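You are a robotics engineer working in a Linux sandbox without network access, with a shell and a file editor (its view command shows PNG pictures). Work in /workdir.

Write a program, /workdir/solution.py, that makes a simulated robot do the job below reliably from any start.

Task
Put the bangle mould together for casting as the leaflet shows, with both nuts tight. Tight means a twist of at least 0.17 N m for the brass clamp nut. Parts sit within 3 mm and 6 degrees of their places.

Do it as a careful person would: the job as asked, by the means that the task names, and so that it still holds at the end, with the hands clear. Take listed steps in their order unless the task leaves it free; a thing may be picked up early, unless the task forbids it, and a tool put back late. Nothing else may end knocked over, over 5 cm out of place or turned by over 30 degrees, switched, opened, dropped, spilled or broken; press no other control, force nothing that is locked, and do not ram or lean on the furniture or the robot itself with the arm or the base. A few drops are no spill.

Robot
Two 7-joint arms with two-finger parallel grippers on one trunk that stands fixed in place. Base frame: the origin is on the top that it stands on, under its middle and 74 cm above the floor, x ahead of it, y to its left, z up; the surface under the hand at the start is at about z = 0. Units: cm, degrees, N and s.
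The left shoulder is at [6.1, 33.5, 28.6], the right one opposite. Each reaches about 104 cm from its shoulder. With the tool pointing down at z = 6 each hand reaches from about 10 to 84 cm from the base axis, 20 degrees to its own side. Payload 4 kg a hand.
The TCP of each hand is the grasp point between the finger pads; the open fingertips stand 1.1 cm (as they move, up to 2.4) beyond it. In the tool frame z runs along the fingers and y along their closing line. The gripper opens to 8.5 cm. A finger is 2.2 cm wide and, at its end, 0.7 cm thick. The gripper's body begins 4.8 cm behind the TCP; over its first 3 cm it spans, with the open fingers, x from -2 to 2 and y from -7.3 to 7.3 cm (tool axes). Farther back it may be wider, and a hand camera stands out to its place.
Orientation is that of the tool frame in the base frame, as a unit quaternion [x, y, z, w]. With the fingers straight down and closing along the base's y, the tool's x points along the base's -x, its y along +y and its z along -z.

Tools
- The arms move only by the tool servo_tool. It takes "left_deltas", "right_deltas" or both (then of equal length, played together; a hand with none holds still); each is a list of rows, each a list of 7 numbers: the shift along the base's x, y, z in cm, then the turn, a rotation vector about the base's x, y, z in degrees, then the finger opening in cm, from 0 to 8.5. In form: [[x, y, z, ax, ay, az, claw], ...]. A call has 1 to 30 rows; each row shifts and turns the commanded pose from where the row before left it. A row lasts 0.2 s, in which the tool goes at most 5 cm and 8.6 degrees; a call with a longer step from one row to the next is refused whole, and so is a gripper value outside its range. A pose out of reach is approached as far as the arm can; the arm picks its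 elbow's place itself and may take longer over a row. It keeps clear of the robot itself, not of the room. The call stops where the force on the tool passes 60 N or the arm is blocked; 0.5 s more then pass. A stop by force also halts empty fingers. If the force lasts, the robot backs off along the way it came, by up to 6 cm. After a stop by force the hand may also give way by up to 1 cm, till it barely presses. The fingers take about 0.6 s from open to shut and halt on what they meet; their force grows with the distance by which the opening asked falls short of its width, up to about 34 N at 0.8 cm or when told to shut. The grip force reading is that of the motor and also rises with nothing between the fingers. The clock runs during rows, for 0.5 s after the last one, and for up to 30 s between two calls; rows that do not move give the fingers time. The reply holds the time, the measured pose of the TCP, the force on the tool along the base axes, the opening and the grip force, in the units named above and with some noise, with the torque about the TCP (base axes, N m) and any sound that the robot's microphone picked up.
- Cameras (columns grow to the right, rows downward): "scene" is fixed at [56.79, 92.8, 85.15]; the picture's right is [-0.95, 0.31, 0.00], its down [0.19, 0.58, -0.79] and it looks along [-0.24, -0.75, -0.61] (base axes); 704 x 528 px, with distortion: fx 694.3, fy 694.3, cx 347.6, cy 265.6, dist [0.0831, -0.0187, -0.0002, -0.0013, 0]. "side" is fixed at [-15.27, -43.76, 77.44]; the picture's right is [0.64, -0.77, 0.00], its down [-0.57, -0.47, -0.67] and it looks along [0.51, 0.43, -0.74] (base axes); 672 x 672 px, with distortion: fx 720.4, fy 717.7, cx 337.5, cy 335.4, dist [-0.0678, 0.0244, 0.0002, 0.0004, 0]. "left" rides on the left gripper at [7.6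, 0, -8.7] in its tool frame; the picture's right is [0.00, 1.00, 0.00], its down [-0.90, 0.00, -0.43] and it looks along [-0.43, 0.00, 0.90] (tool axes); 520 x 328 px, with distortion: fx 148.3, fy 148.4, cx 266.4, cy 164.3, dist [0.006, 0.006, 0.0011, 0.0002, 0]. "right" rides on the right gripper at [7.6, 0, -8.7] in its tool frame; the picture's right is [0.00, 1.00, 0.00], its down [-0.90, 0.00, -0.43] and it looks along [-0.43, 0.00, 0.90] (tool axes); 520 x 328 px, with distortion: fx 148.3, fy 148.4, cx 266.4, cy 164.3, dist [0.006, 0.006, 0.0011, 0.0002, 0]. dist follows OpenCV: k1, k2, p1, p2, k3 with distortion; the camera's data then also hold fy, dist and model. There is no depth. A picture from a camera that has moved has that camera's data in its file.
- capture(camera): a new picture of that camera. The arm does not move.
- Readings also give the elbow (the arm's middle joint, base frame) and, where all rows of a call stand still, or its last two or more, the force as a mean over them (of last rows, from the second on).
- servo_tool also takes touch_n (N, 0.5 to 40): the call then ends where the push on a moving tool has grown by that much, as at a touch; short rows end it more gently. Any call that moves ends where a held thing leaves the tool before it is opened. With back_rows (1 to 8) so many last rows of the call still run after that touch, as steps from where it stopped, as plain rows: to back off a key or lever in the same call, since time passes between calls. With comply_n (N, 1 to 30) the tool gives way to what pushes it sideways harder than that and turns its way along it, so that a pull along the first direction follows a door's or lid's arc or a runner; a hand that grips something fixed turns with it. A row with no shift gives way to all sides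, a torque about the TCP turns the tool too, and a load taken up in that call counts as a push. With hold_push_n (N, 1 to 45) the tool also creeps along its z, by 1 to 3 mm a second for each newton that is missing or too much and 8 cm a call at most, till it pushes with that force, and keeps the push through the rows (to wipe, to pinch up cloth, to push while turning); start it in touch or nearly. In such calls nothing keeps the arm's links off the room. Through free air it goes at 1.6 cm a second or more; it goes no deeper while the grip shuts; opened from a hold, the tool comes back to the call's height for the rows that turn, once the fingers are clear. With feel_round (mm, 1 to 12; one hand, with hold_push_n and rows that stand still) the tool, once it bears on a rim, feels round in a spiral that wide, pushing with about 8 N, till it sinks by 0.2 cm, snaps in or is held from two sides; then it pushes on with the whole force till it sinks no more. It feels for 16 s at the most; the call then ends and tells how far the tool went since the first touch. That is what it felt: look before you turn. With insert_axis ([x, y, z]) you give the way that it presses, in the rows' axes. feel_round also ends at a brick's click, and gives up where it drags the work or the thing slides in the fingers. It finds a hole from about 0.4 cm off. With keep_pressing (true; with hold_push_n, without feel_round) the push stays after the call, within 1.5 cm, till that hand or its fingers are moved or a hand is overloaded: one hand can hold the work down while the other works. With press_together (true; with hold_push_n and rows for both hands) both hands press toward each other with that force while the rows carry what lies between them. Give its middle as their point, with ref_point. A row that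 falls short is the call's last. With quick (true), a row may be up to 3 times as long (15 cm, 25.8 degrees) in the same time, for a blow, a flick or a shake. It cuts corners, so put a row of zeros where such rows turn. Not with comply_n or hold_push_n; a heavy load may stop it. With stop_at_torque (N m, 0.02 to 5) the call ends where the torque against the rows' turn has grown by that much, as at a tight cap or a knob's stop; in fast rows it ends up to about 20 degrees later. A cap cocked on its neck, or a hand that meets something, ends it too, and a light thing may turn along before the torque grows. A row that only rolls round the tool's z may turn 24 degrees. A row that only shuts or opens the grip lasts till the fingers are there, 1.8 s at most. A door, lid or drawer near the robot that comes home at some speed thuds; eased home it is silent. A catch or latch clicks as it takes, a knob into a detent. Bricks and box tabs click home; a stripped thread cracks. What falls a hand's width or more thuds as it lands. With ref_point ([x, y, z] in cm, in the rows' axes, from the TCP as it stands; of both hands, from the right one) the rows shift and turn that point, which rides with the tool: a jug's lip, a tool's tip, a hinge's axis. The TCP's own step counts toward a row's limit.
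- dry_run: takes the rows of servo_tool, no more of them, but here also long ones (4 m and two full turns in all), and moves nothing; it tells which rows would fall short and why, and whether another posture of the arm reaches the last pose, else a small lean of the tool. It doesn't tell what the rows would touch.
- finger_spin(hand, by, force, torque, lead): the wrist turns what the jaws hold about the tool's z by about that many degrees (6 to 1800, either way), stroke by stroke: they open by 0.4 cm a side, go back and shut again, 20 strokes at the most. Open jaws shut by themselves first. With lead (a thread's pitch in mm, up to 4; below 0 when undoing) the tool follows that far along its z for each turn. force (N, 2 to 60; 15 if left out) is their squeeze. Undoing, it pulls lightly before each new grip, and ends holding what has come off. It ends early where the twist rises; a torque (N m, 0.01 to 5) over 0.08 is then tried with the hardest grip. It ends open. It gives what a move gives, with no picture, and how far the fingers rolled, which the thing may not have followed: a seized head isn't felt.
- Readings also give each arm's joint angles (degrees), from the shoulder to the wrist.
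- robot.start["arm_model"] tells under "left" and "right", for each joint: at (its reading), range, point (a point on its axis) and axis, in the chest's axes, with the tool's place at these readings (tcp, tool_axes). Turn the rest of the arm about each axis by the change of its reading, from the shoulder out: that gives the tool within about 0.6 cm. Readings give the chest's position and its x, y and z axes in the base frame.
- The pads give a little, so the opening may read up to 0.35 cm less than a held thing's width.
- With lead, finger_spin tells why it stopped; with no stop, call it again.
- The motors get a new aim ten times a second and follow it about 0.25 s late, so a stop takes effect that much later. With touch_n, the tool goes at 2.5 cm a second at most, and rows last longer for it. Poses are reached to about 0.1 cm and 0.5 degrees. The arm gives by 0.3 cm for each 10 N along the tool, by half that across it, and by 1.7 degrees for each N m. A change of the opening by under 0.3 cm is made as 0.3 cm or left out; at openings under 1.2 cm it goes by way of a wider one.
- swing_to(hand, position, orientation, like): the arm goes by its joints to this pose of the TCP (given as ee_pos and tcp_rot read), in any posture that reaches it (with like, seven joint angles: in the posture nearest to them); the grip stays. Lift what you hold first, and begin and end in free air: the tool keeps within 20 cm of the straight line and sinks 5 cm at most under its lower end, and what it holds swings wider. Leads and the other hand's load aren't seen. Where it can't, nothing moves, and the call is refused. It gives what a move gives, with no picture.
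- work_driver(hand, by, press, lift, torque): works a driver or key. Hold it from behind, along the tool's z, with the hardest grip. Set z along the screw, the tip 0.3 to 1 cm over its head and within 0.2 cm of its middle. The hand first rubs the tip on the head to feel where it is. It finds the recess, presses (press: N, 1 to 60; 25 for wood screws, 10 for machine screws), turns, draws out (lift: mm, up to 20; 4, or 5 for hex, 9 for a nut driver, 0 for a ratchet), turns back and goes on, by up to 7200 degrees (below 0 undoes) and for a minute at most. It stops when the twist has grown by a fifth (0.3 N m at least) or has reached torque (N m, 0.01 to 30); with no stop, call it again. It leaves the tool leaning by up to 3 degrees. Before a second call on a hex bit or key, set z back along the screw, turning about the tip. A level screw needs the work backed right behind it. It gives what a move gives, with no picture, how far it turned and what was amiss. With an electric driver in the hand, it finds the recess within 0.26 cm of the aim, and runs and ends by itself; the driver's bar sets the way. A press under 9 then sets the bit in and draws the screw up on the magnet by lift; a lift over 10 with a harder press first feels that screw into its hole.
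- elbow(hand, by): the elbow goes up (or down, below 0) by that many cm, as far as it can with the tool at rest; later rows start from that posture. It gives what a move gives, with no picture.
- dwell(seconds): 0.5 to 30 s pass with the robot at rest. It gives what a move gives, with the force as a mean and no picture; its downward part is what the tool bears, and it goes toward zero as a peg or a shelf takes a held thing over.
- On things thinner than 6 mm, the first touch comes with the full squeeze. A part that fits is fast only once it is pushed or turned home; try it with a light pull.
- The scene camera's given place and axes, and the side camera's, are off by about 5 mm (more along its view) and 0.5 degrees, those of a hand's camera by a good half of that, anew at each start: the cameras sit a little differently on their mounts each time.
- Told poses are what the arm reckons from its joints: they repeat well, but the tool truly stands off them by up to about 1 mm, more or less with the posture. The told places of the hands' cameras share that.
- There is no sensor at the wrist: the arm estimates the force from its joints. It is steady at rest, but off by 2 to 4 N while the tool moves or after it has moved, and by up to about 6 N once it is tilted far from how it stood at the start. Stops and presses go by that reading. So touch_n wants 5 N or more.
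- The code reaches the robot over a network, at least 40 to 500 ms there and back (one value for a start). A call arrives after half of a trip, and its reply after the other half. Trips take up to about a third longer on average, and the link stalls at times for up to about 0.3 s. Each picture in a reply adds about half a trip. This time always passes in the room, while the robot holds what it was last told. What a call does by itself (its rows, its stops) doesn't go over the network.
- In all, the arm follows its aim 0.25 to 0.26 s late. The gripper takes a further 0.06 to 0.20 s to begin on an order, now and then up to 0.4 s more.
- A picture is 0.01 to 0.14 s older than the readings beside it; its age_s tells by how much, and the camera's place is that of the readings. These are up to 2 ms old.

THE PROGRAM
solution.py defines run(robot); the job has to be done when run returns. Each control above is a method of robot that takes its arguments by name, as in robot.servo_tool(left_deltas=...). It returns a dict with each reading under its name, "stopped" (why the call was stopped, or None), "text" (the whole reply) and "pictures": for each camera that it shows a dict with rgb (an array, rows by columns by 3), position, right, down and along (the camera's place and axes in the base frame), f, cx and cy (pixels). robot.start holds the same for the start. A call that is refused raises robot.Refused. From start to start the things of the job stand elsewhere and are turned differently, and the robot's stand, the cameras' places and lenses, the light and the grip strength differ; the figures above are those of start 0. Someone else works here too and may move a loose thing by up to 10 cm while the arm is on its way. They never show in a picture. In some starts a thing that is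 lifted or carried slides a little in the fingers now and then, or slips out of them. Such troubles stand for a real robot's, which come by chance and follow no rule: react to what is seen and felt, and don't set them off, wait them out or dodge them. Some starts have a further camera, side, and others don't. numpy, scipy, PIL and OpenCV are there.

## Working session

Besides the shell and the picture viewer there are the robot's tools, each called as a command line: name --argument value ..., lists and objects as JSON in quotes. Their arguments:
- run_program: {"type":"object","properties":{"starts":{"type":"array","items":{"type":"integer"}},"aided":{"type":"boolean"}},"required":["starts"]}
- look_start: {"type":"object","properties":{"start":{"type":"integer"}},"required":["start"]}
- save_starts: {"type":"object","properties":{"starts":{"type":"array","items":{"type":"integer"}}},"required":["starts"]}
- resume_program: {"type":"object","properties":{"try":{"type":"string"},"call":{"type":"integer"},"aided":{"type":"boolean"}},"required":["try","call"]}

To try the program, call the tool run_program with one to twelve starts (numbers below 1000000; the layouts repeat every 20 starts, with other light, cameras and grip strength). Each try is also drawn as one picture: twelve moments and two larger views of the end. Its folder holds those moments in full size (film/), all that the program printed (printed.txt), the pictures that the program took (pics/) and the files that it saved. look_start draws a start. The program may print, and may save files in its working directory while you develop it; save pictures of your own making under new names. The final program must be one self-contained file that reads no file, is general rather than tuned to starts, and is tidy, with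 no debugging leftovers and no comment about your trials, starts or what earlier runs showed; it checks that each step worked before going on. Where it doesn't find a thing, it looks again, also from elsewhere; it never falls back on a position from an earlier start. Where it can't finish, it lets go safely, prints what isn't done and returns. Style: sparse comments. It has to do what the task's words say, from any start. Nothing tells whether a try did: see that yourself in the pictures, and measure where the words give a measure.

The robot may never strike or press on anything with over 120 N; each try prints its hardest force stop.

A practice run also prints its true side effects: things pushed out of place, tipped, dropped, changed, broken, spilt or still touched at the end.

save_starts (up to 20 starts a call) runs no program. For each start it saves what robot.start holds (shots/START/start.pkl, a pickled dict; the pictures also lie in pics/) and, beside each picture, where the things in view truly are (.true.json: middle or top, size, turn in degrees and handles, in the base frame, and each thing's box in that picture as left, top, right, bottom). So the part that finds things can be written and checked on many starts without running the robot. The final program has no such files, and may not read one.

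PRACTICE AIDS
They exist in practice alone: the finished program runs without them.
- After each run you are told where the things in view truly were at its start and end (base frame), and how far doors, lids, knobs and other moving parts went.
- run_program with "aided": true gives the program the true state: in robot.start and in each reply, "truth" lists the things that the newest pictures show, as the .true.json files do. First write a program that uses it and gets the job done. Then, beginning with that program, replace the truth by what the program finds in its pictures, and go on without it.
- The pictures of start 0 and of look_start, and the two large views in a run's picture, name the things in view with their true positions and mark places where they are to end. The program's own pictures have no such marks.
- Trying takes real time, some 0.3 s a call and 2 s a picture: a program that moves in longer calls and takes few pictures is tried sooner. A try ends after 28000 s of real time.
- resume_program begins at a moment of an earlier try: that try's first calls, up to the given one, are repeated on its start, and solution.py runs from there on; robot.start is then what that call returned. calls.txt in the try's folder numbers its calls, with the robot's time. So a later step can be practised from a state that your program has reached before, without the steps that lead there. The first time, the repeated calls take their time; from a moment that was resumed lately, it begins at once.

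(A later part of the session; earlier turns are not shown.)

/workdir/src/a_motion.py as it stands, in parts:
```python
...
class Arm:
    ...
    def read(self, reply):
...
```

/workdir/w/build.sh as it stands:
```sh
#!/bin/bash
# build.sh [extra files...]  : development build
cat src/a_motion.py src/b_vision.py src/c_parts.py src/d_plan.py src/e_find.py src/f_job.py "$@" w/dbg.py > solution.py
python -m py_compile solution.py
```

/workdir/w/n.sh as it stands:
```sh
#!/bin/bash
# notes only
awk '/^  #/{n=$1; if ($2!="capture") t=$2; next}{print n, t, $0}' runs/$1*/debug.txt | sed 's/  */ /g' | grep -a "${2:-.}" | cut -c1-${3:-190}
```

```bash
cd /workdir && w/s.sh 045_start132; grep -a "^  #\(1[5-9]\|2[0-9]\|3[0-9]\|4[0-2]\) \|in hand\|PICK" runs/045_start132/debug.txt | head -42 | cut -c1-200
```

```text
#13 421.9 plate r 30,8 y265 l0 RELAY #32 !the plate lies awkwardly 
#32 479.4 plate r 30,-15 y210 l0 #47 !the right arm: stopped in row 2 (right hand): the held thing l 
#64 531.9 plate r 30,-15 y211 l0 L:1.8 0.4 0.5 0.5 0.1 
#109 598.9 nut r 25,-6 y270 l0 G:0.01 L:-0.0 
#144 651.7 nut r 29,-30 y150 l5 G:-0.02 L:-0.1 
#179 703.3 SPIN right N4.61/0.65 N4.04/0.67 
#203 942.4 SPIN right N4.61/0.64 N3.98/0.66 
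#227 1170.8 vent tube r 28,-25 y195 l5 G:-0.01 L:-0.0 
#262 1221.5 pouring cone r 18,-30 y195 l30 G:0.06 L:0.7 0.7 0.7 0.7 0.7 -0.0 
#313 1292.2 REVIEW
PICK plate right [ 30.45   8.21   6.37 264.72   0.   -32.29] [ 43.99  53.36   0.    79.01 -25.21  71.81  53.89] RELAY 
  #15 capture {'camera': 'right'}
  #16 448.9 servo_tool r  [21.44, 9.07, 13.81] F [-0.6, -1.1, -0.1] T [0.11, 0.09, -0.07] w 8.53 0.0 J [51, 41, -1, 89, -28, 71, 47]
  #17 capture {'camera': 'right'}
  #18 450.8 servo_tool r  [30.45, 8.19, 13.71] F [-0.6, 0.1, 0.0] T [-0.19, 0.16, 0.07] w 8.53 0.0 J [45, 47, 1, 76, -25, 80, 51]
  #19 capture {'camera': 'right'}
  #20 456.6 servo_tool r  [34.36, 7.89, 12.63] F [-0.2, 0.9, 0.5] T [-0.15, 0.12, 0.1] w 6.26 0.0 J [42, 51, 2, 70, -24, 83, 52]
  #21 457.7 servo_tool r  [34.34, 7.89, 12.65] F [-0.2, 0.8, 0.5] T [-0.11, 0.1, 0.11] w 6.26 0.0 J [42, 51, 2, 70, -24, 83, 52]
  #22 461.1 servo_tool r {'touch_n': 7} [30.95, 8.16, 7.31] F [-0.4, 0.8, 1.2] T [-0.02, 0.08, 0.21] w 6.26 0.1 J [45, 53, 2, 78, -26, 74, 54]
  #23 462.9 servo_tool r {'touch_n': 7} [30.46, 8.16, 6.3] F [-0.7, 0.8, 0.9] T [-0.11, -0.04, 0.09] w 6.26 0.1 J [45, 53, 1, 79, -26, 72, 54]
  #24 464.6 servo_tool r  [30.41, 8.16, 6.3] F [-1.6, 1.3, 0.8] T [-0.13, 0.03, 0.22] w 5.2 35.6 J [45, 53, 1, 79, -26, 72, 54]
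  #25 466.0 servo_tool r  [30.42, 8.19, 8.86] F [-1.9, 1.1, -2.1] T [-0.12, 0.23, 0.01] w 5.2 35.4 J [45, 51, 1, 79, -25, 74, 53]
  #26 capture {'camera': 'right'}
   in hand [ 0.08 -0.   -0.04] -1.0 0.81  [0.71 0.81]
  #27 468.1 servo_tool r  [30.45, 8.17, 14.08] F [-1.4, 0.0, -1.0] T [-0.04, 0.02, -0.23] w 5.2 35.4 J [45, 47, 1, 76, -24, 80, 50]
  #28 472.4 swing_to r {'position': [29.65718334834113, -15.057053506982857, 14.0]} [29.65, -15.04, 13.96] F [-0.5, 1.1, -0.8] T [-0.1, 0.06, -0.11] w 5.2 36.0 J [36, 13, -1, 129, 1, 37, -8]
  #29 473.9 servo_tool r  [29.64, -15.07, 6.0] F [-1.8, 0.0, -0.1] T [-0.04, -0.21, -0.12] w 5.2 36.3 J [37, 26, -1, 134, 1, 19, -8]
  #30 476.1 servo_tool r {'touch_n': 7} [29.71, -15.1, 4.27] F [-0.7, -0.4, -0.1] T [0.18, -0.16, 0.04] w 5.2 35.6 J [37, 29, 0, 135, 2, 15, -8] stopped in row 8 (right hand): the force on the tool ch
  #31 477.6 servo_tool r  [29.63, -15.1, 4.23] F [-0.2, -0.1, 1.2] T [0.19, -0.19, 0.06] w 5.85 0.1 J [37, 29, 0, 135, 2, 15, -8]
  #32 479.4 servo_tool r  [29.64, -15.08, 8.72] F [-0.7, 0.5, 1.1] T [0.05, -0.02, -0.02] w 5.81 0.1 J [36, 21, -1, 133, 1, 25, -8]
PICK plate right [ 29.86 -15.01   4.47 210.16   0.    -0.  ] [ 36.71  28.99   0.   133.44   0.    17.57  -6.55]  
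  #33 482.2 servo_tool r  [29.62, -15.06, 9.98] F [0.1, 0.9, 0.9] T [-0.11, 0.02, -0.09] w 8.53 0.1 J [36, 19, -1, 132, 1, 28, -8]
  #34 483.8 swing_to r {'position': [26.807091439349595, -23.47746695715091, 10.500350359990051]} [26.75, -23.49, 10.49] F [-0.2, 0.2, 1.3] T [0.06, -0.02, 0.02] w 8.53 0.1 J [24, 12, -1, 142, 1, 26, 
  #35 capture {'camera': 'right'}
  #36 485.8 servo_tool r  [20.99, -13.45, 10.47] F [0.3, -0.3, 0.6] T [0.02, 0.05, -0.06] w 8.53 0.1 J [49, 14, -4, 138, 3, 28, -25]
  #37 capture {'camera': 'right'}
  #38 487.7 servo_tool r  [29.91, -14.97, 10.5] F [0.0, 0.8, 0.2] T [-0.07, -0.01, -0.15] w 8.53 0.0 J [34, 19, -3, 130, 2, 31, -9]
  #39 capture {'camera': 'right'}
  #40 489.9 servo_tool r  [29.56, -14.82, 10.5] F [0.9, 0.5, 0.0] T [0.01, 0.24, -0.07] w 6.19 0.1 J [37, 19, -2, 130, 4, 31, -13]
  #41 491.0 servo_tool r  [29.56, -14.82, 10.5] F [0.9, 0.5, 0.0] T [-0.02, 0.24, -0.04] w 6.19 0.1 J [37, 19, -2, 130, 4, 31, -12]
  #42 494.0 servo_tool r {'touch_n': 7} [29.57, -14.92, 5.11] F [-0.6, 0.2, 3.3] T [-0.11, -0.09, 0.08] w 6.19 0.1 J [38, 28, -1, 133, 6, 19, -14]
   in hand [ 0.21 -0.   -0.09] -0.8 0.83  [0.73 0.83]
PICK plate right [ 29.58 -15.07   4.11 210.72   0.     1.65] [ 38.65  29.57   0.   133.84   5.63  16.9  -13.31]  
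   in hand [ 0.18 -0.   -0.09] -0.5 0.83  [0.78 0.83]
   in hand [-0.02 -0.    0.02] -0.0 0.82  [0.82 0.82]
   in hand [-0.01 -0.    0.02] -0.0 0.83  [0.83 0.83]
   in hand [-0.02 -0.    0.02] 0.0 0.83  [0.83 0.83]
   in hand [-0.01 -0.    0.02] 0.0 0.77  [0.77 0.76]
   in hand [-0.02 -0.    0.04] -0.0 0.82  [0.82 0.82]
PICK nut right [ 24.59  -6.3    4.5  270.     0.     0.  ] [ 54.9   30.51   0.   128.66   0.01  20.83  35.1 ]  
   in hand [-0.05  0.   -0.01] -0.0 0.63  [0.63 0.73]
   in hand [0.01 0.   0.01] -0.0 0.69  [0.69 0.71]
```

View /workdir/runs/045_start132/film.png

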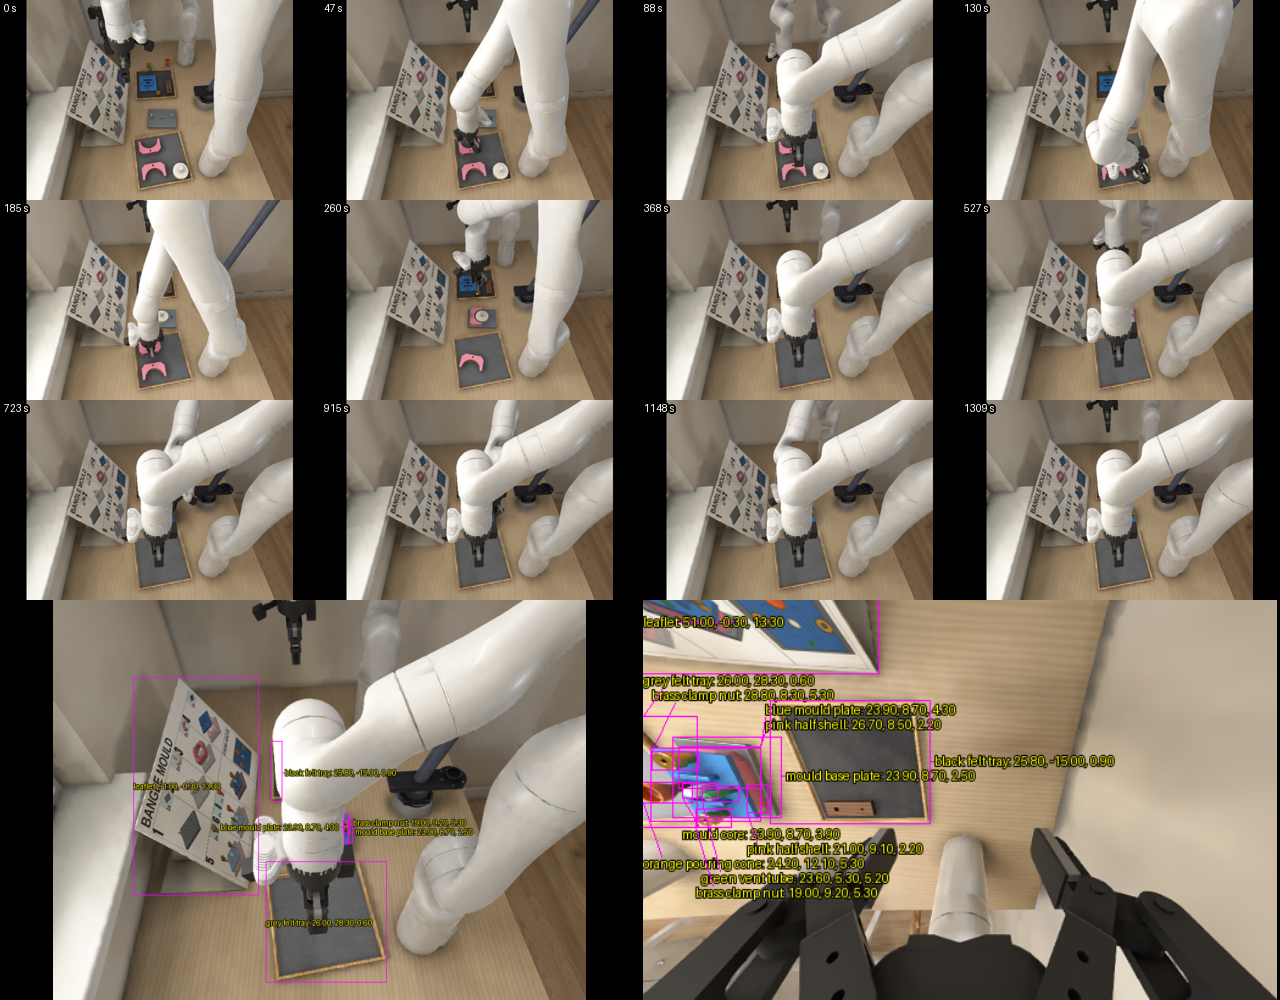

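```bash
cd /workdir && cat > w/t87.py <<'EOF'
import sys,glob,re,numpy as np
np.set_printoptions(suppress=True,precision=2)
for pat in sys.argv[1:]:
  for d in sorted(glob.glob(f'runs/{pat}*')):
    L=[l for l in open(d+'/debug.txt').read().split('\n') if not l.startswith('  #')]
    for i,l in enumerate(L):
        if l.startswith(('PLACE pouring','PLACE vent','PLACE nut')):
            pose=np.array(l.split('[')[1].split(']')[0].split(),float);tr=[x for x in L[i-3:i] if 'track' in x][-1];low=[];nxt=None
            for x in L[i+1:]:
                if 'lowered' in x: low.append(x)
                if 'track' in x: nxt=x;break
            if not low or not nxt: continue
            v=lambda x:np.array(x.split('[')[1].split(']')[0].split(),float)
            a=np.radians(pose[3]);M=np.array([[np.cos(a),np.sin(a),0],[-np.sin(a),np.cos(a),0]])
            if len(low)>1 or abs(v(tr)).max()>.17:print(d[5:],l[6:10],'tries',len(low),'yaw',pose[3],'lean',pose[4],'shift',M@v(low[-1]),'track',M@v(tr),tr.split(']')[1],'| next',M@v(nxt),nxt.split(']')[1])
EOF
python w/t87.py 029 038 043 044 045
```

```text
029_start63 vent tries 1 yaw 300.0 lean 49.76 shift [0. 0.] track [0.14 0.16]  -0.21 m0.81 s0.56 | next [-0.01 -0.  ]  -0.00 m0.72 s0.45
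029_start71 pour tries 2 yaw 195.0 lean 35.82 shift [ 0.05 -0.06] track [ 0.05 -0.01]  0.21 m0.75 s0.68 | next [ 0.03 -0.02]  -0.10 m0.77 s0.55
038_start83 pour tries 24 yaw 225.0 lean 35.95 shift [ 0.06 -0.42] track [-0.01 -0.01]  0.16 m0.60 s0.61 | next [-0.02 -0.01]  -0.02 m0.63 s0.62
038_start84 vent tries 3 yaw 255.0 lean 20.04 shift [0.1  0.04] track [-0.01  0.04]  0.16 m0.78 s0.65 | next [0. 0.]  -0.23 m0.68 s0.66
038_start90 vent tries 3 yaw 240.0 lean 25.07 shift [0.09 0.06] track [ 0.11 -0.02]  0.07 m0.74 s0.65 | next [-0.   -0.01]  -0.14 m0.67 s0.55
038_start90 pour tries 5 yaw 195.0 lean 0.23 shift [ 0.15 -0.01] track [-0.27  0.04]  0.31 m0.65 s0.53 | next [0.07 0.07]  0.33 m0.66 s0.51
043_start102 nut  tries 2 yaw 210.0 lean 20.03 shift [ 0.03 -0.07] track [-0.04  0.05]  0.17 m0.77 s0.76 | next [-0.03 -0.01]  0.06 m0.79 s0.76
043_start104 nut  tries 2 yaw 165.0 lean 5.16 shift [ 0.07 -0.03] track [-0.05 -0.02]  -0.22 m0.63 s0.70 | next [-0.07 -0.01]  0.56 m0.69 s0.79
043_start104 pour tries 3 yaw 75.0 lean 22.12 shift [0.07 0.13] track [0.01 0.07]  0.50 m0.64 s0.59 | next [0. 0.]  -0.10 m0.67 s0.54
043_start109 pour tries 7 yaw 90.0 lean -0.08 shift [-0.04 -0.09] track [0.04 0.05]  -0.20 m0.78 s0.63 | next [-0.    0.01]  0.04 m0.79 s0.61
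043_start109 pour tries 7 yaw 120.0 lean 17.45 shift [ 0.18 -0.05] track [ 0.   -0.01]  -0.04 m0.79 s0.62 | next [0.03 0.02]  0.07 m0.75 s0.49
043_start110 pour tries 5 yaw 195.0 lean 0.04 shift [ 0.15 -0.01] track [-0.24  0.08]  0.62 m0.59 s0.53 | next [-0.   -0.01]  -0.54 m0.62 s0.52
044_start123 vent tries 4 yaw 90.0 lean 50.54 shift [ 0.1  -0.08] track [ 0.13 -0.02]  0.32 m0.66 s0.70 | next [ 0.01 -0.02]  -0.10 m0.63 s0.61
044_start123 pour tries 7 yaw 225.0 lean 0.13 shift [-0.09 -0.16] track [-1.07 -1.41]  -86.27 m0.00 s0.00 | next [0.01 0.04]  -0.26 m0.57 s0.57
044_start123 pour tries 3 yaw 225.0 lean 0.13 shift [0.07 0.08] track [0.01 0.04]  -0.26 m0.57 s0.57 | next [-0.07  0.01]  0.34 m0.61 s0.53
044_start127 nut  tries 3 yaw 285.0 lean 4.81 shift [ 0.11 -0.02] track [0.05 0.02]  0.10 m0.72 s0.74 | next [ 0.02 -0.01]  0.11 m0.77 s0.62
044_start128 vent tries 2 yaw 210.0 lean -0.04 shift [ 0.03 -0.07] track [-0.1   0.06]  0.37 m0.60 s0.67 | next [ 0.03 -0.05]  -0.03 m0.65 s0.62
044_start128 pour tries 2 yaw 210.0 lean -0.11 shift [ 0.03 -0.07] track [-0.01 -0.03]  -0.17 m0.69 s0.59 | next [-0.02 -0.03]  -0.10 m0.68 s0.53
044_start134 pour tries 7 yaw 210.0 lean 41.04 shift [-0.05 -0.18] track [-0.02  0.04]  -0.06 m0.76 s0.59 | next [ 0.02 -0.04]  -0.09 m0.74 s0.59
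045_start132 pour tries 6 yaw 135.0 lean 30.07 shift [-0.16 -0.04] track [ 0.02 -0.04]  -0.19 m0.76 s0.56 | next [-0.    0.01]  0.06 m0.80 s0.42
```

```bash
cd /workdir && w/build.sh && rm -rf w/src_046 && cp -r src w/src_046 && echo built; cat > w/chk.py <<'EOF'
# chk.py RUNGLOB : outcome line and trouble counts
import sys,glob,re,collections
for d in sorted(glob.glob(f'runs/{sys.argv[1]}*')):
    T=[l for l in open(d+'/debug.txt') if l.startswith('TROUBLE')]
    c=collections.Counter('drop' if 'held thing' in l or 'slipped' in l else l[8:48].strip() for l in T)
    print(d[5:],open(d+'/printed.txt').read().strip()[:40],dict(c))
EOF
```

```text
built
```

run_program --starts '[140,141,142,143,144,145,146,147,148,149,150,151]'

```text
start 140: the program ran to its end; ended at 1294 s after 506 calls; force stops 0; side effects: none; picture: runs/046_start140/film.png
truly, at the start (base frame, cm): mould base plate middle [34.7, 2.3, 2.5], turned -111.0 degrees; mould core middle [22.7, 24.3, 3.2], turned 8.0 degrees; pink half shell middle [33.5, 30.0, 1.5], turned 176.0 degrees; pink half shell middle [32.8, 19.4, 1.5], turned 79.0 degrees; blue mould plate middle [34.8, -20.0, 1.6], turned -90.0 degrees; orange pouring cone middle [23.3, -13.5, 3.1], turned -90.0 degrees; green vent tube middle [24.5, -29.0, 2.5], turned 173.0 degrees; brass clamp nut middle [30.2, -32.5, 1.3], turned 23.0 degrees; brass clamp nut middle [29.1, -11.1, 1.8], turned 4.0 degrees; leaflet middle [55.8, 6.5, 13.3], turned -94.0 degrees; grey felt tray middle [29.9, 25.3, 0.6], turned -101.0 degrees; black felt tray middle [30.8, -20.0, 0.9], turned -90.0 degrees
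truly, at the end (base frame, cm): mould base plate middle [34.7, 2.4, 2.5], turned -112.0 degrees; mould core middle [34.7, 2.4, 3.9], turned -7.0 degrees; pink half shell middle [33.6, -0.4, 2.2], turned -111.0 degrees; pink half shell middle [35.8, 5.1, 2.2], turned 68.0 degrees; blue mould plate middle [34.7, 2.4, 4.3], turned -112.0 degrees; orange pouring cone middle [37.9, 1.1, 5.3], turned -76.0 degrees; green vent tube middle [31.5, 3.7, 5.2], turned -52.0 degrees; brass clamp nut middle [32.9, -2.2, 5.3], turned 80.0 degrees; brass clamp nut middle [36.5, 6.9, 5.3], turned -56.0 degrees; grey felt tray middle [29.9, 25.3, 0.6], turned -101.0 degrees; black felt tray middle [30.9, -20.0, 0.9], turned -90.0 degrees; leaflet middle [55.8, 6.5, 13.3], turned -94.0 degrees
The mould is put together and both nuts are tight.

start 141: the program ran to its end; ended at 1021 s after 384 calls; force stops 0; side effects: none; picture: runs/046_start141/film.png
truly, at the start (base frame, cm): mould base plate middle [26.1, -2.9, 2.5], turned 17.0 degrees; mould core middle [22.7, 22.0, 3.2], turned -100.0 degrees; pink half shell middle [33.9, 24.3, 1.5], turned 66.0 degrees; pink half shell middle [31.9, 15.2, 1.5], turned 80.0 degrees; blue mould plate middle [34.8, -25.0, 1.6], turned -90.0 degrees; orange pouring cone middle [25.8, -18.1, 2.6], turned 38.0 degrees; green vent tube middle [31.5, -33.5, 2.5], turned -170.0 degrees; brass clamp nut middle [23.3, -28.2, 1.8], turned -90.0 degrees; brass clamp nut middle [25.1, -37.7, 1.3], turned 28.0 degrees; leaflet middle [56.2, -8.8, 13.3], turned -86.0 degrees; black felt tray middle [30.8, -25.0, 0.9], turned -90.0 degrees; grey felt tray middle [28.9, 21.0, 0.6], turned -100.0 degrees
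truly, at the end (base frame, cm): mould base plate middle [26.0, -2.9, 2.5], turned 17.0 degrees; mould core middle [26.0, -3.0, 3.9], turned -130.0 degrees; pink half shell middle [28.9, -2.1, 2.2], turned 17.0 degrees; pink half shell middle [23.3, -3.7, 2.2], turned -163.0 degrees; blue mould plate middle [26.1, -3.0, 4.3], turned 17.0 degrees; orange pouring cone middle [25.0, 0.3, 5.3], turned 39.0 degrees; green vent tube middle [27.1, -6.3, 5.2], turned -129.0 degrees; brass clamp nut middle [21.4, -4.4, 5.3], turned -116.0 degrees; brass clamp nut middle [30.7, -1.5, 5.3], turned 52.0 degrees; black felt tray middle [30.8, -25.0, 0.9], turned -90.0 degrees; grey felt tray middle [28.9, 21.0, 0.6], turned -100.0 degrees; leaflet middle [56.2, -8.8, 13.3], turned -86.0 degrees
The mould is put together and both nuts are tight.

start 142: the program ran to its end; ended at 1132 s after 451 calls; force stops 0; side effects: none; picture: runs/046_start142/film.png
truly, at the start (base frame, cm): mould base plate middle [28.4, 8.7, 2.5], turned 73.0 degrees; mould core middle [18.6, 27.4, 3.2], turned 94.0 degrees; pink half shell middle [30.9, 35.6, 1.5], turned -179.0 degrees; pink half shell middle [29.5, 25.8, 1.5], turned 92.0 degrees; blue mould plate middle [29.8, -15.0, 1.6], turned -90.0 degrees; orange pouring cone middle [27.6, -23.7, 2.6], turned -178.0 degrees; green vent tube middle [23.6, -29.7, 2.0], turned -131.0 degrees; brass clamp nut middle [17.5, -24.1, 1.8], turned 126.0 degrees; brass clamp nut middle [22.4, -16.6, 1.8], turned 93.0 degrees; leaflet middle [52.3, 7.1, 13.3], turned -90.0 degrees; grey felt tray middle [25.3, 30.8, 0.6], turned -88.0 degrees; black felt tray middle [25.8, -15.0, 0.9], turned -90.0 degrees
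truly, at the end (base frame, cm): mould base plate middle [28.4, 8.7, 2.5], turned 73.0 degrees; mould core middle [28.4, 8.7, 3.9], turned 79.0 degrees; pink half shell middle [29.3, 11.5, 2.2], turned 72.0 degrees; pink half shell middle [27.6, 5.9, 2.2], turned -108.0 degrees; blue mould plate middle [28.4, 8.7, 4.3], turned -107.0 degrees; orange pouring cone middle [31.6, 7.7, 5.3], turned 137.0 degrees; green vent tube middle [25.1, 9.7, 5.2], turned -116.0 degrees; brass clamp nut middle [29.8, 13.3, 5.3], turned 150.0 degrees; brass clamp nut middle [26.9, 4.0, 5.3], turned 105.0 degrees; grey felt tray middle [25.3, 30.8, 0.6], turned -88.0 degrees; black felt tray middle [25.8, -15.0, 0.9], turned -90.0 degrees; leaflet middle [52.3, 7.1, 13.3], turned -90.0 degrees
The mould is put together and both nuts are tight.

start 143: the program ran to its end; ended at 1194 s after 469 calls; force stops 0; side effects: none; picture: runs/046_start143/film.png
truly, at the start (base frame, cm): mould base plate middle [36.5, -2.2, 2.5], turned 134.0 degrees; mould core middle [28.2, 19.6, 3.2], turned -85.0 degrees; pink half shell middle [38.6, 25.0, 1.5], turned 101.0 degrees; pink half shell middle [38.8, 15.4, 1.5], turned 95.0 degrees; blue mould plate middle [39.8, -25.0, 1.6], turned -90.0 degrees; orange pouring cone middle [31.7, -17.2, 2.6], turned 81.0 degrees; green vent tube middle [32.4, -22.0, 1.1], turned -89.0 degrees; brass clamp nut middle [32.6, -38.0, 1.3], turned -70.0 degrees; brass clamp nut middle [27.8, -31.1, 1.8], turned -89.0 degrees; black felt tray middle [35.8, -25.0, 0.9], turned -90.0 degrees; grey felt tray middle [34.4, 20.2, 0.6], turned -85.0 degrees; leaflet middle [61.6, -3.9, 13.3], turned -86.0 degrees
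truly, at the end (base frame, cm): mould base plate middle [36.5, -2.2, 2.5], turned 134.0 degrees; mould core middle [36.5, -2.2, 3.9], turned -55.0 degrees; pink half shell middle [38.6, -4.3, 2.2], turned -46.0 degrees; pink half shell middle [34.5, -0.1, 2.2], turned 135.0 degrees; blue mould plate middle [36.5, -2.1, 4.3], turned -46.0 degrees; orange pouring cone middle [38.9, 0.3, 5.3], turned 47.0 degrees; green vent tube middle [34.0, -4.5, 5.2], turned 37.0 degrees; brass clamp nut middle [39.9, -5.7, 5.3], turned -166.0 degrees; brass clamp nut middle [33.1, 1.3, 5.3], turned 25.0 degrees; black felt tray middle [35.8, -25.0, 0.9], turned -90.0 degrees; grey felt tray middle [34.4, 20.2, 0.6], turned -85.0 degrees
The mould is put together and both nuts are tight.

start 144: the program ran to its end; ended at 1202 s after 420 calls; force stops 0; side effects: none; picture: runs/046_start144/film.png
truly, at the start (base frame, cm): mould base plate middle [31.7, 2.5, 2.5], turned -13.0 degrees; mould core middle [24.0, 18.4, 3.2], turned -37.0 degrees; pink half shell middle [34.6, 30.9, 1.5], turned -87.0 degrees; pink half shell middle [35.1, 20.5, 1.5], turned 93.0 degrees; blue mould plate middle [35.6, -17.8, 1.6], turned -85.0 degrees; orange pouring cone middle [24.9, -22.5, 1.6], turned 17.0 degrees; green vent tube middle [21.5, -34.0, 2.0], turned -166.0 degrees; brass clamp nut middle [34.6, -33.2, 1.3], turned -25.0 degrees; brass clamp nut middle [29.6, -32.3, 1.3], turned -16.0 degrees; leaflet middle [56.3, 6.5, 13.3], turned -90.0 degrees; black felt tray middle [31.6, -18.1, 0.9], turned -85.0 degrees; grey felt tray middle [30.8, 25.6, 0.6], turned -87.0 degrees
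truly, at the end (base frame, cm): mould base plate middle [31.7, 2.5, 2.5], turned -13.0 degrees; mould core middle [31.7, 2.5, 3.9], turned -52.0 degrees; pink half shell middle [28.8, 3.1, 2.2], turned 167.0 degrees; pink half shell middle [34.6, 1.9, 2.2], turned -13.0 degrees; blue mould plate middle [31.7, 2.5, 4.3], turned 167.0 degrees; orange pouring cone middle [30.9, -0.9, 5.3], turned 66.0 degrees; green vent tube middle [32.4, 5.8, 5.2], turned -89.0 degrees; brass clamp nut middle [26.9, 3.6, 5.3], turned -91.0 degrees; brass clamp nut middle [36.5, 1.4, 5.3], turned -59.0 degrees; grey felt tray middle [30.8, 25.6, 0.6], turned -87.0 degrees; black felt tray middle [31.6, -18.1, 0.9], turned -85.0 degrees; leaflet middle [56.3, 6.5, 13.3], turned -90.0 degrees
The mould is put together and both nuts are tight.

start 145: the program ran to its end; ended at 1045 s after 381 calls; force stops 0; side effects: none; picture: runs/046_start145/film.png
truly, at the start (base frame, cm): mould base plate middle [24.9, 7.3, 2.5], turned -123.0 degrees; mould core middle [18.5, 28.3, 3.2], turned 2.0 degrees; pink half shell middle [28.9, 35.6, 1.5], turned -84.0 degrees; pink half shell middle [30.0, 25.3, 1.5], turned 96.0 degrees; blue mould plate middle [29.8, -15.0, 1.6], turned -90.0 degrees; orange pouring cone middle [25.2, -29.7, 2.1], turned 40.0 degrees; green vent tube middle [28.5, -6.6, 2.5], turned 84.0 degrees; brass clamp nut middle [16.3, -5.8, 1.8], turned 48.0 degrees; brass clamp nut middle [30.9, -28.5, 1.3], turned 40.0 degrees; leaflet middle [51.6, 15.0, 13.3], turned -90.0 degrees; grey felt tray middle [25.5, 30.0, 0.6], turned -84.0 degrees; black felt tray middle [25.8, -15.0, 0.9], turned -90.0 degrees
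truly, at the end (base frame, cm): mould base plate middle [24.9, 7.3, 2.5], turned -123.0 degrees; mould core middle [24.9, 7.3, 3.9], turned -44.0 degrees; pink half shell middle [23.3, 4.8, 2.2], turned -124.0 degrees; pink half shell middle [26.4, 9.9, 2.2], turned 57.0 degrees; blue mould plate middle [24.9, 7.4, 4.3], turned 58.0 degrees; orange pouring cone middle [22.0, 9.2, 5.3], turned 25.0 degrees; green vent tube middle [27.8, 5.5, 5.2], turned -6.0 degrees; brass clamp nut middle [27.5, 11.5, 5.3], turned 108.0 degrees; brass clamp nut middle [22.3, 3.2, 5.3], turned 30.0 degrees; grey felt tray middle [25.5, 30.0, 0.6], turned -84.0 degrees; black felt tray middle [25.8, -15.0, 0.9], turned -90.0 degrees; leaflet middle [51.6, 15.0, 13.3], turned -90.0 degrees
The mould is put together and both nuts are tight.

start 146: the program ran to its end; ended at 1281 s after 466 calls; force stops 0; side effects: none; picture: runs/046_start146/film.png
truly, at the start (base frame, cm): mould base plate middle [32.6, 5.5, 2.5], turned 5.0 degrees; mould core middle [28.0, 28.5, 3.2], turned -89.0 degrees; pink half shell middle [38.1, 33.8, 1.5], turned -89.0 degrees; pink half shell middle [38.3, 23.5, 1.5], turned 91.0 degrees; blue mould plate middle [38.3, -12.6, 1.6], turned -107.0 degrees; orange pouring cone middle [29.0, -8.8, 3.1], turned -88.0 degrees; green vent tube middle [29.6, -29.5, 2.0], turned -103.0 degrees; brass clamp nut middle [41.4, -24.4, 1.8], turned 24.0 degrees; brass clamp nut middle [34.0, -23.2, 1.8], turned 148.0 degrees; leaflet middle [61.8, 10.4, 13.3], turned -88.0 degrees; black felt tray middle [36.7, -15.0, 0.9], turned -88.0 degrees; grey felt tray middle [34.2, 28.6, 0.6], turned -89.0 degrees
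truly, at the end (base frame, cm): mould base plate middle [32.6, 5.4, 2.5], turned 5.0 degrees; mould core middle [32.6, 5.3, 3.9], turned -122.0 degrees; pink half shell middle [29.8, 5.2, 2.2], turned -175.0 degrees; pink half shell middle [35.6, 5.7, 2.2], turned 5.0 degrees; blue mould plate middle [32.6, 5.3, 4.3], turned 5.0 degrees; orange pouring cone middle [32.3, 8.8, 5.3], turned -44.0 degrees; green vent tube middle [32.9, 1.9, 5.2], turned -54.0 degrees; brass clamp nut middle [37.5, 5.8, 5.3], turned 33.0 degrees; brass clamp nut middle [27.7, 4.9, 5.3], turned 133.0 degrees; grey felt tray middle [34.2, 28.6, 0.6], turned -89.0 degrees; black felt tray middle [36.7, -15.0, 0.9], turned -88.0 degrees; leaflet middle [61.8, 10.4, 13.3], turned -88.0 degrees
The mould is put together and both nuts are tight.

start 147: the program ran to its end; ended at 1039 s after 402 calls; force stops 0; side effects: none; picture: runs/046_start147/film.png
truly, at the start (base frame, cm): mould base plate middle [37.2, -1.5, 2.5], turned 103.0 degrees; mould core middle [29.6, 21.0, 3.2], turned -90.0 degrees; pink half shell middle [39.8, 26.2, 1.5], turned -90.0 degrees; pink half shell middle [39.8, 15.8, 1.5], turned 90.0 degrees; blue mould plate middle [39.8, -25.0, 1.6], turned -90.0 degrees; orange pouring cone middle [28.3, -18.5, 3.1], turned -90.0 degrees; green vent tube middle [31.3, -22.4, 2.5], turned -78.0 degrees; brass clamp nut middle [31.9, -27.0, 1.8], turned 155.0 degrees; brass clamp nut middle [38.4, -34.0, 1.8], turned 63.0 degrees; leaflet middle [61.9, -4.8, 13.3], turned -88.0 degrees; black felt tray middle [35.8, -25.0, 0.9], turned -90.0 degrees; grey felt tray middle [35.8, 21.0, 0.6], turned -90.0 degrees
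truly, at the end (base frame, cm): mould base plate middle [37.2, -1.5, 2.5], turned 102.0 degrees; mould core middle [37.2, -1.5, 3.9], turned -150.0 degrees; pink half shell middle [37.8, -4.4, 2.2], turned -77.0 degrees; pink half shell middle [36.5, 1.2, 2.2], turned 102.0 degrees; blue mould plate middle [37.2, -1.5, 4.3], turned -78.0 degrees; orange pouring cone middle [40.6, -0.8, 5.3], turned -60.0 degrees; green vent tube middle [33.8, -2.2, 5.2], turned -3.0 degrees; brass clamp nut middle [38.2, -6.3, 5.3], turned 175.0 degrees; brass clamp nut middle [36.1, 3.3, 5.3], turned -179.0 degrees; black felt tray middle [35.8, -25.0, 0.9], turned -90.0 degrees; grey felt tray middle [35.8, 21.0, 0.6], turned -90.0 degrees
The mould is put together and both nuts are tight.

start 148: the program ran to its end; ended at 1068 s after 381 calls; force stops 0; side effects: none; picture: runs/046_start148/film.png
truly, at the start (base frame, cm): mould base plate middle [33.9, -6.6, 2.5], turned 154.0 degrees; mould core middle [29.6, 16.0, 3.2], turned -90.0 degrees; pink half shell middle [39.8, 21.2, 1.5], turned -90.0 degrees; pink half shell middle [39.8, 10.8, 1.5], turned 90.0 degrees; blue mould plate middle [40.9, -29.3, 1.6], turned -93.0 degrees; orange pouring cone middle [32.8, -22.9, 2.6], turned -66.0 degrees; green vent tube middle [36.9, -38.4, 2.5], turned 65.0 degrees; brass clamp nut middle [27.3, -32.2, 1.8], turned 163.0 degrees; brass clamp nut middle [32.4, -42.8, 1.3], turned -123.0 degrees; leaflet middle [61.6, -7.9, 13.3], turned -88.0 degrees; black felt tray middle [36.9, -29.0, 0.9], turned -93.0 degrees; grey felt tray middle [35.8, 16.0, 0.6], turned -90.0 degrees
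truly, at the end (base frame, cm): mould base plate middle [33.9, -6.6, 2.5], turned 154.0 degrees; mould core middle [33.9, -6.7, 3.9], turned -150.0 degrees; pink half shell middle [31.3, -5.3, 2.2], turned 154.0 degrees; pink half shell middle [36.6, -7.9, 2.2], turned -26.0 degrees; blue mould plate middle [33.9, -6.6, 4.3], turned -26.0 degrees; orange pouring cone middle [35.4, -3.5, 5.3], turned -37.0 degrees; green vent tube middle [32.4, -9.8, 5.2], turned 125.0 degrees; brass clamp nut middle [38.3, -8.8, 5.3], turned 105.0 degrees; brass clamp nut middle [29.5, -4.5, 5.3], turned -125.0 degrees; black felt tray middle [36.9, -29.0, 0.9], turned -93.0 degrees; grey felt tray middle [35.8, 16.0, 0.6], turned -90.0 degrees
The mould is put together and both nuts are tight.

start 149: the program ran to its end; ended at 1147 s after 405 calls; force stops 0; side effects: none; picture: runs/046_start149/film.png
truly, at the start (base frame, cm): mould base plate middle [27.0, 14.7, 2.5], turned 172.0 degrees; mould core middle [18.6, 34.9, 3.2], turned -94.0 degrees; pink half shell middle [29.1, 39.4, 1.5], turned -94.0 degrees; pink half shell middle [28.4, 29.0, 1.5], turned 86.0 degrees; blue mould plate middle [29.0, -7.8, 1.6], turned -88.0 degrees; orange pouring cone middle [19.7, -4.1, 2.6], turned 79.0 degrees; green vent tube middle [28.5, -23.1, 2.0], turned 49.0 degrees; brass clamp nut middle [18.5, -24.1, 1.3], turned 34.0 degrees; brass clamp nut middle [18.9, -17.1, 1.8], turned -121.0 degrees; leaflet middle [49.6, 16.8, 13.3], turned -93.0 degrees; black felt tray middle [25.0, -7.9, 0.9], turned -88.0 degrees; grey felt tray middle [24.8, 34.5, 0.6], turned -94.0 degrees
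truly, at the end (base frame, cm): mould base plate middle [27.0, 14.7, 2.5], turned 172.0 degrees; mould core middle [27.0, 14.7, 3.9], turned -154.0 degrees; pink half shell middle [24.1, 15.1, 2.2], turned 174.0 degrees; pink half shell middle [30.0, 14.4, 2.2], turned -8.0 degrees; blue mould plate middle [27.0, 14.8, 4.3], turned -8.0 degrees; orange pouring cone middle [27.5, 18.2, 5.3], turned -71.0 degrees; green vent tube middle [26.5, 11.4, 5.2], turned 65.0 degrees; brass clamp nut middle [22.2, 15.4, 5.3], turned -17.0 degrees; brass clamp nut middle [31.9, 14.0, 5.3], turned -174.0 degrees; grey felt tray middle [24.8, 34.5, 0.6], turned -94.0 degrees; leaflet middle [49.6, 16.8, 13.3], turned -93.0 degrees; black felt tray middle [25.0, -7.9, 0.9], turned -88.0 degrees
The mould is put together and both nuts are tight.

start 150: the program ran to its end; ended at 1271 s after 434 calls; force stops 0; side effects: none; picture: runs/046_start150/film.png
truly, at the start (base frame, cm): mould base plate middle [19.9, 4.7, 2.5], turned 104.0 degrees; mould core middle [18.8, 24.2, 3.2], turned 38.0 degrees; pink half shell middle [29.8, 31.2, 1.5], turned -90.0 degrees; pink half shell middle [30.0, 18.5, 1.5], turned 90.0 degrees; blue mould plate middle [29.3, -14.5, 1.6], turned -11.0 degrees; orange pouring cone middle [18.1, -11.8, 3.1], turned -88.0 degrees; green vent tube middle [18.7, -34.3, 2.0], turned 132.0 degrees; brass clamp nut middle [27.8, -32.2, 1.3], turned -95.0 degrees; brass clamp nut middle [20.7, -26.2, 1.8], turned -88.0 degrees; leaflet middle [50.5, 11.5, 13.3], turned -87.0 degrees; grey felt tray middle [25.8, 26.0, 0.6], turned -90.0 degrees; black felt tray middle [25.7, -18.1, 0.9], turned -88.0 degrees
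truly, at the end (base frame, cm): mould base plate middle [20.0, 4.7, 2.5], turned 104.0 degrees; mould core middle [20.0, 4.7, 3.9], turned -17.0 degrees; pink half shell middle [20.6, 1.9, 2.2], turned -76.0 degrees; pink half shell middle [19.2, 7.6, 2.2], turned 104.0 degrees; blue mould plate middle [20.0, 4.8, 4.3], turned -76.0 degrees; orange pouring cone middle [23.4, 5.6, 5.3], turned -119.0 degrees; green vent tube middle [16.7, 4.0, 5.2], turned -168.0 degrees; brass clamp nut middle [18.8, 9.5, 5.3], turned 174.0 degrees; brass clamp nut middle [21.1, 0.0, 5.3], turned -40.0 degrees; grey felt tray middle [25.8, 26.0, 0.6], turned -90.0 degrees; black felt tray middle [25.8, -18.1, 0.9], turned -88.0 degrees; leaflet middle [50.5, 11.5, 13.3], turned -87.0 degrees
The mould is put together and both nuts are tight.

start 151: the program ran to its end; ended at 1386 s after 483 calls; force stops 0; side effects: none; picture: runs/046_start151/film.png
truly, at the start (base frame, cm): mould base plate middle [18.9, 6.7, 2.5], turned -54.0 degrees; mould core middle [18.6, 31.7, 3.2], turned -97.0 degrees; pink half shell middle [29.4, 35.6, 1.5], turned -97.0 degrees; pink half shell middle [28.1, 25.3, 1.5], turned 83.0 degrees; blue mould plate middle [29.8, -15.0, 1.6], turned -90.0 degrees; orange pouring cone middle [17.3, -29.6, 2.1], turned -31.0 degrees; green vent tube middle [20.3, -28.0, 0.6], turned -6.0 degrees; brass clamp nut middle [21.2, -22.3, 1.8], turned 27.0 degrees; brass clamp nut middle [22.1, -13.2, 1.8], turned -130.0 degrees; leaflet middle [52.8, 6.8, 13.3], turned -91.0 degrees; grey felt tray middle [24.8, 30.9, 0.6], turned -97.0 degrees; black felt tray middle [25.8, -15.0, 0.9], turned -90.0 degrees
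truly, at the end (base frame, cm): mould base plate middle [18.9, 6.7, 2.5], turned -55.0 degrees; mould core middle [18.9, 6.7, 3.9], turned -158.0 degrees; pink half shell middle [17.3, 9.1, 2.2], turned 127.0 degrees; pink half shell middle [20.6, 4.3, 2.2], turned -54.0 degrees; blue mould plate middle [18.9, 6.7, 4.3], turned 125.0 degrees; orange pouring cone middle [16.0, 4.7, 5.3], turned -92.0 degrees; green vent tube middle [21.7, 8.7, 5.2], turned 52.0 degrees; brass clamp nut middle [16.1, 10.7, 5.3], turned -68.0 degrees; brass clamp nut middle [21.7, 2.7, 5.3], turned -126.0 degrees; grey felt tray middle [24.8, 30.9, 0.6], turned -97.0 degrees; black felt tray middle [25.8, -15.0, 0.9], turned -90.0 degrees; leaflet middle [52.8, 6.8, 13.3], turned -91.0 degrees
The mould is put together and both nuts are tight.
```

```bash
cd /workdir; python w/chk.py 046; for s in 140 143 144 146 151; do echo "=== $s"; w/s.sh 046_start$s | grep -a "!\|SQ\|L:[^ ]* [-0-9.]* [-0-9.]* [-0-9]"; done 2>&1 | cut -c1-240
```

```text
046_start140 The mould is put together and both nuts  {'drop': 1, 'the nut lies awkwardly': 3}
046_start141 The mould is put together and both nuts  {}
046_start142 The mould is put together and both nuts  {'drop': 1, 'the nut keeps moving': 1}
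046_start143 The mould is put together and both nuts  {}
046_start144 The mould is put together and both nuts  {'the core keeps moving': 1, 'the half shell does not go into its plac': 1, 'the right arm: stopped in row 5 (right h': 2}
046_start145 The mould is put together and both nuts  {}
046_start146 The mould is put together and both nuts  {'drop': 2, 'the pouring cone keeps moving': 1}
046_start147 The mould is put together and both nuts  {'the half shell does not go into its plac': 1}
046_start148 The mould is put together and both nuts  {}
046_start149 The mould is put together and both nuts  {'the half shell keeps moving': 1}
046_start150 The mould is put together and both nuts  {'drop': 1}
046_start151 The mould is put together and both nuts  {'drop': 2, 'the vent tube lies awkwardly': 1}
=== 140
#184 342.2 nut r 29,-11 y195 l0 #199 !the right arm: stopped in row 3 (right hand): the held thing l 
#250 451.3 pouring cone r 23,-13 y195 l0 RELAY #270 !the nut lies awkwardly 
#270 498.5 nut l 29,-15 y86 l-15 RELAY #292 !the nut lies awkwardly 
#292 563.3 nut l 33,18 y-90 l-45 RELAY #314 !the nut lies awkwardly 
#401 1141.8 vent tube r 25,-29 y195 l15 G:-0.15 L:0.7 0.7 0.7 0.7 0.7 -0.1 
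#452 1215.0 pouring cone r 35,-20 y165 l0 G:-0.02 L:0.7 0.7 0.7 0.7 -0.0 
=== 143
#126 293.1 half shell l 36,17 y187 l0 L:0.3 0.3 0.3 0.0 P:0.50 
#371 1062.0 pouring cone r 32,-17 y255 l0 G:-0.0 L:0.7 0.7 0.7 0.7 0.7 0.7 0.7 #421 CH [-0. 0. -0.04] -2.5 0.83  G:0.02 L:0.7 0.7 0.7 0.7 0.7 0.7 0.7 -0.0 
=== 144
#33 104.2 core l 24,18 y135 l5 #40 !the core keeps moving 
#74 201.4 half shell l 35,22 y182 l0 #88 !the half shell does not go into its place 
#370 1078.1 pouring cone r 25,-25 y-84 l-50 #373 !the right arm: stopped in row 5 (right hand): the arm was bloc 
#373 1092.1 pouring cone r 25,-25 y-84 l-50 #376 !the right arm: stopped in row 5 (right hand): the arm was bloc 
=== 146
#33 105.3 core l 28,29 y165 l5 #47 !the left arm: stopped in row 4 (left hand): the held thing lef 
#63 181.5 core l 28,29 y165 l5 #82 !the left arm: stopped in row 6 (left hand): the held thing lef 
#408 1171.0 pouring cone r 30,-9 y345 l-50 RELAY #416 !the pouring cone keeps moving 
=== 151
#105 244.1 half shell l 29,34 y-7 l-5 #121 !the left arm: stopped (left hand): the held thing left the too 
#338 1058.2 pouring cone r 18,-29 y195 l30 RELAY #358 !the vent tube lies awkwardly 
#358 1105.6 vent tube l 20,-29 y-97 l30 RELAY #374 CH [0.28 0. 0.48] 0.0 0.85  #376 !the left arm: stopped (left hand): the held thing left the too 
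```

```bash
cd /workdir; ls; ls w | head -100; wc -l src/*
```

```text
__pycache__
pics
runs
shots
solution.py
src
start0
w
a.png
b.png
build.sh
c.png
chk.py
col.pkl
dbg.py
dragt.py
e1.py
e2.py
e3.py
e4.py
e5.py
e6.py
e7.py
e81.py
e85.py
ed.py
fin.py
final.py
grab.py
head.py
layouts.pkl
m003.pkl
m_scene0.png
m_scene1.png
m_side0.png
m_side1.png
mont.py
n.sh
nospin.py
o1.txt
o2.txt
o3.txt
off.py
off44.py
p.sh
replay.py
res.py
res_91_474.py
restore.py
rockt.py
s.sh
src_020
src_023
src_029
src_038
src_043
src_044
src_046
st
st.py
states.pkl
t1.py
t10.py
t11.py
t12.py
t13.py
t14.py
t15.py
t16.py
t17.py
t18.py
t19.py
t2.py
t20.py
t20_44.py
t21.py
t22.py
t23.py
t24.py
t25.py
t26.py
t27.py
t28.py
t29.py
t3.py
t30.py
t31.py
t32.py
t33.py
t34.py
t35.py
t36.py
t37.py
t38.py
t39.py
t4.py
t40.py
t41.py
t5.py
t50.py
t51.py
t52.py
t53.py
t6.py
t60.py
t61.py
t62.py
t63.py
  215 src/a_motion.py
  247 src/b_vision.py
  180 src/c_parts.py
  187 src/d_plan.py
  233 src/e_find.py
  669 src/f_job.py
 1731 total
```

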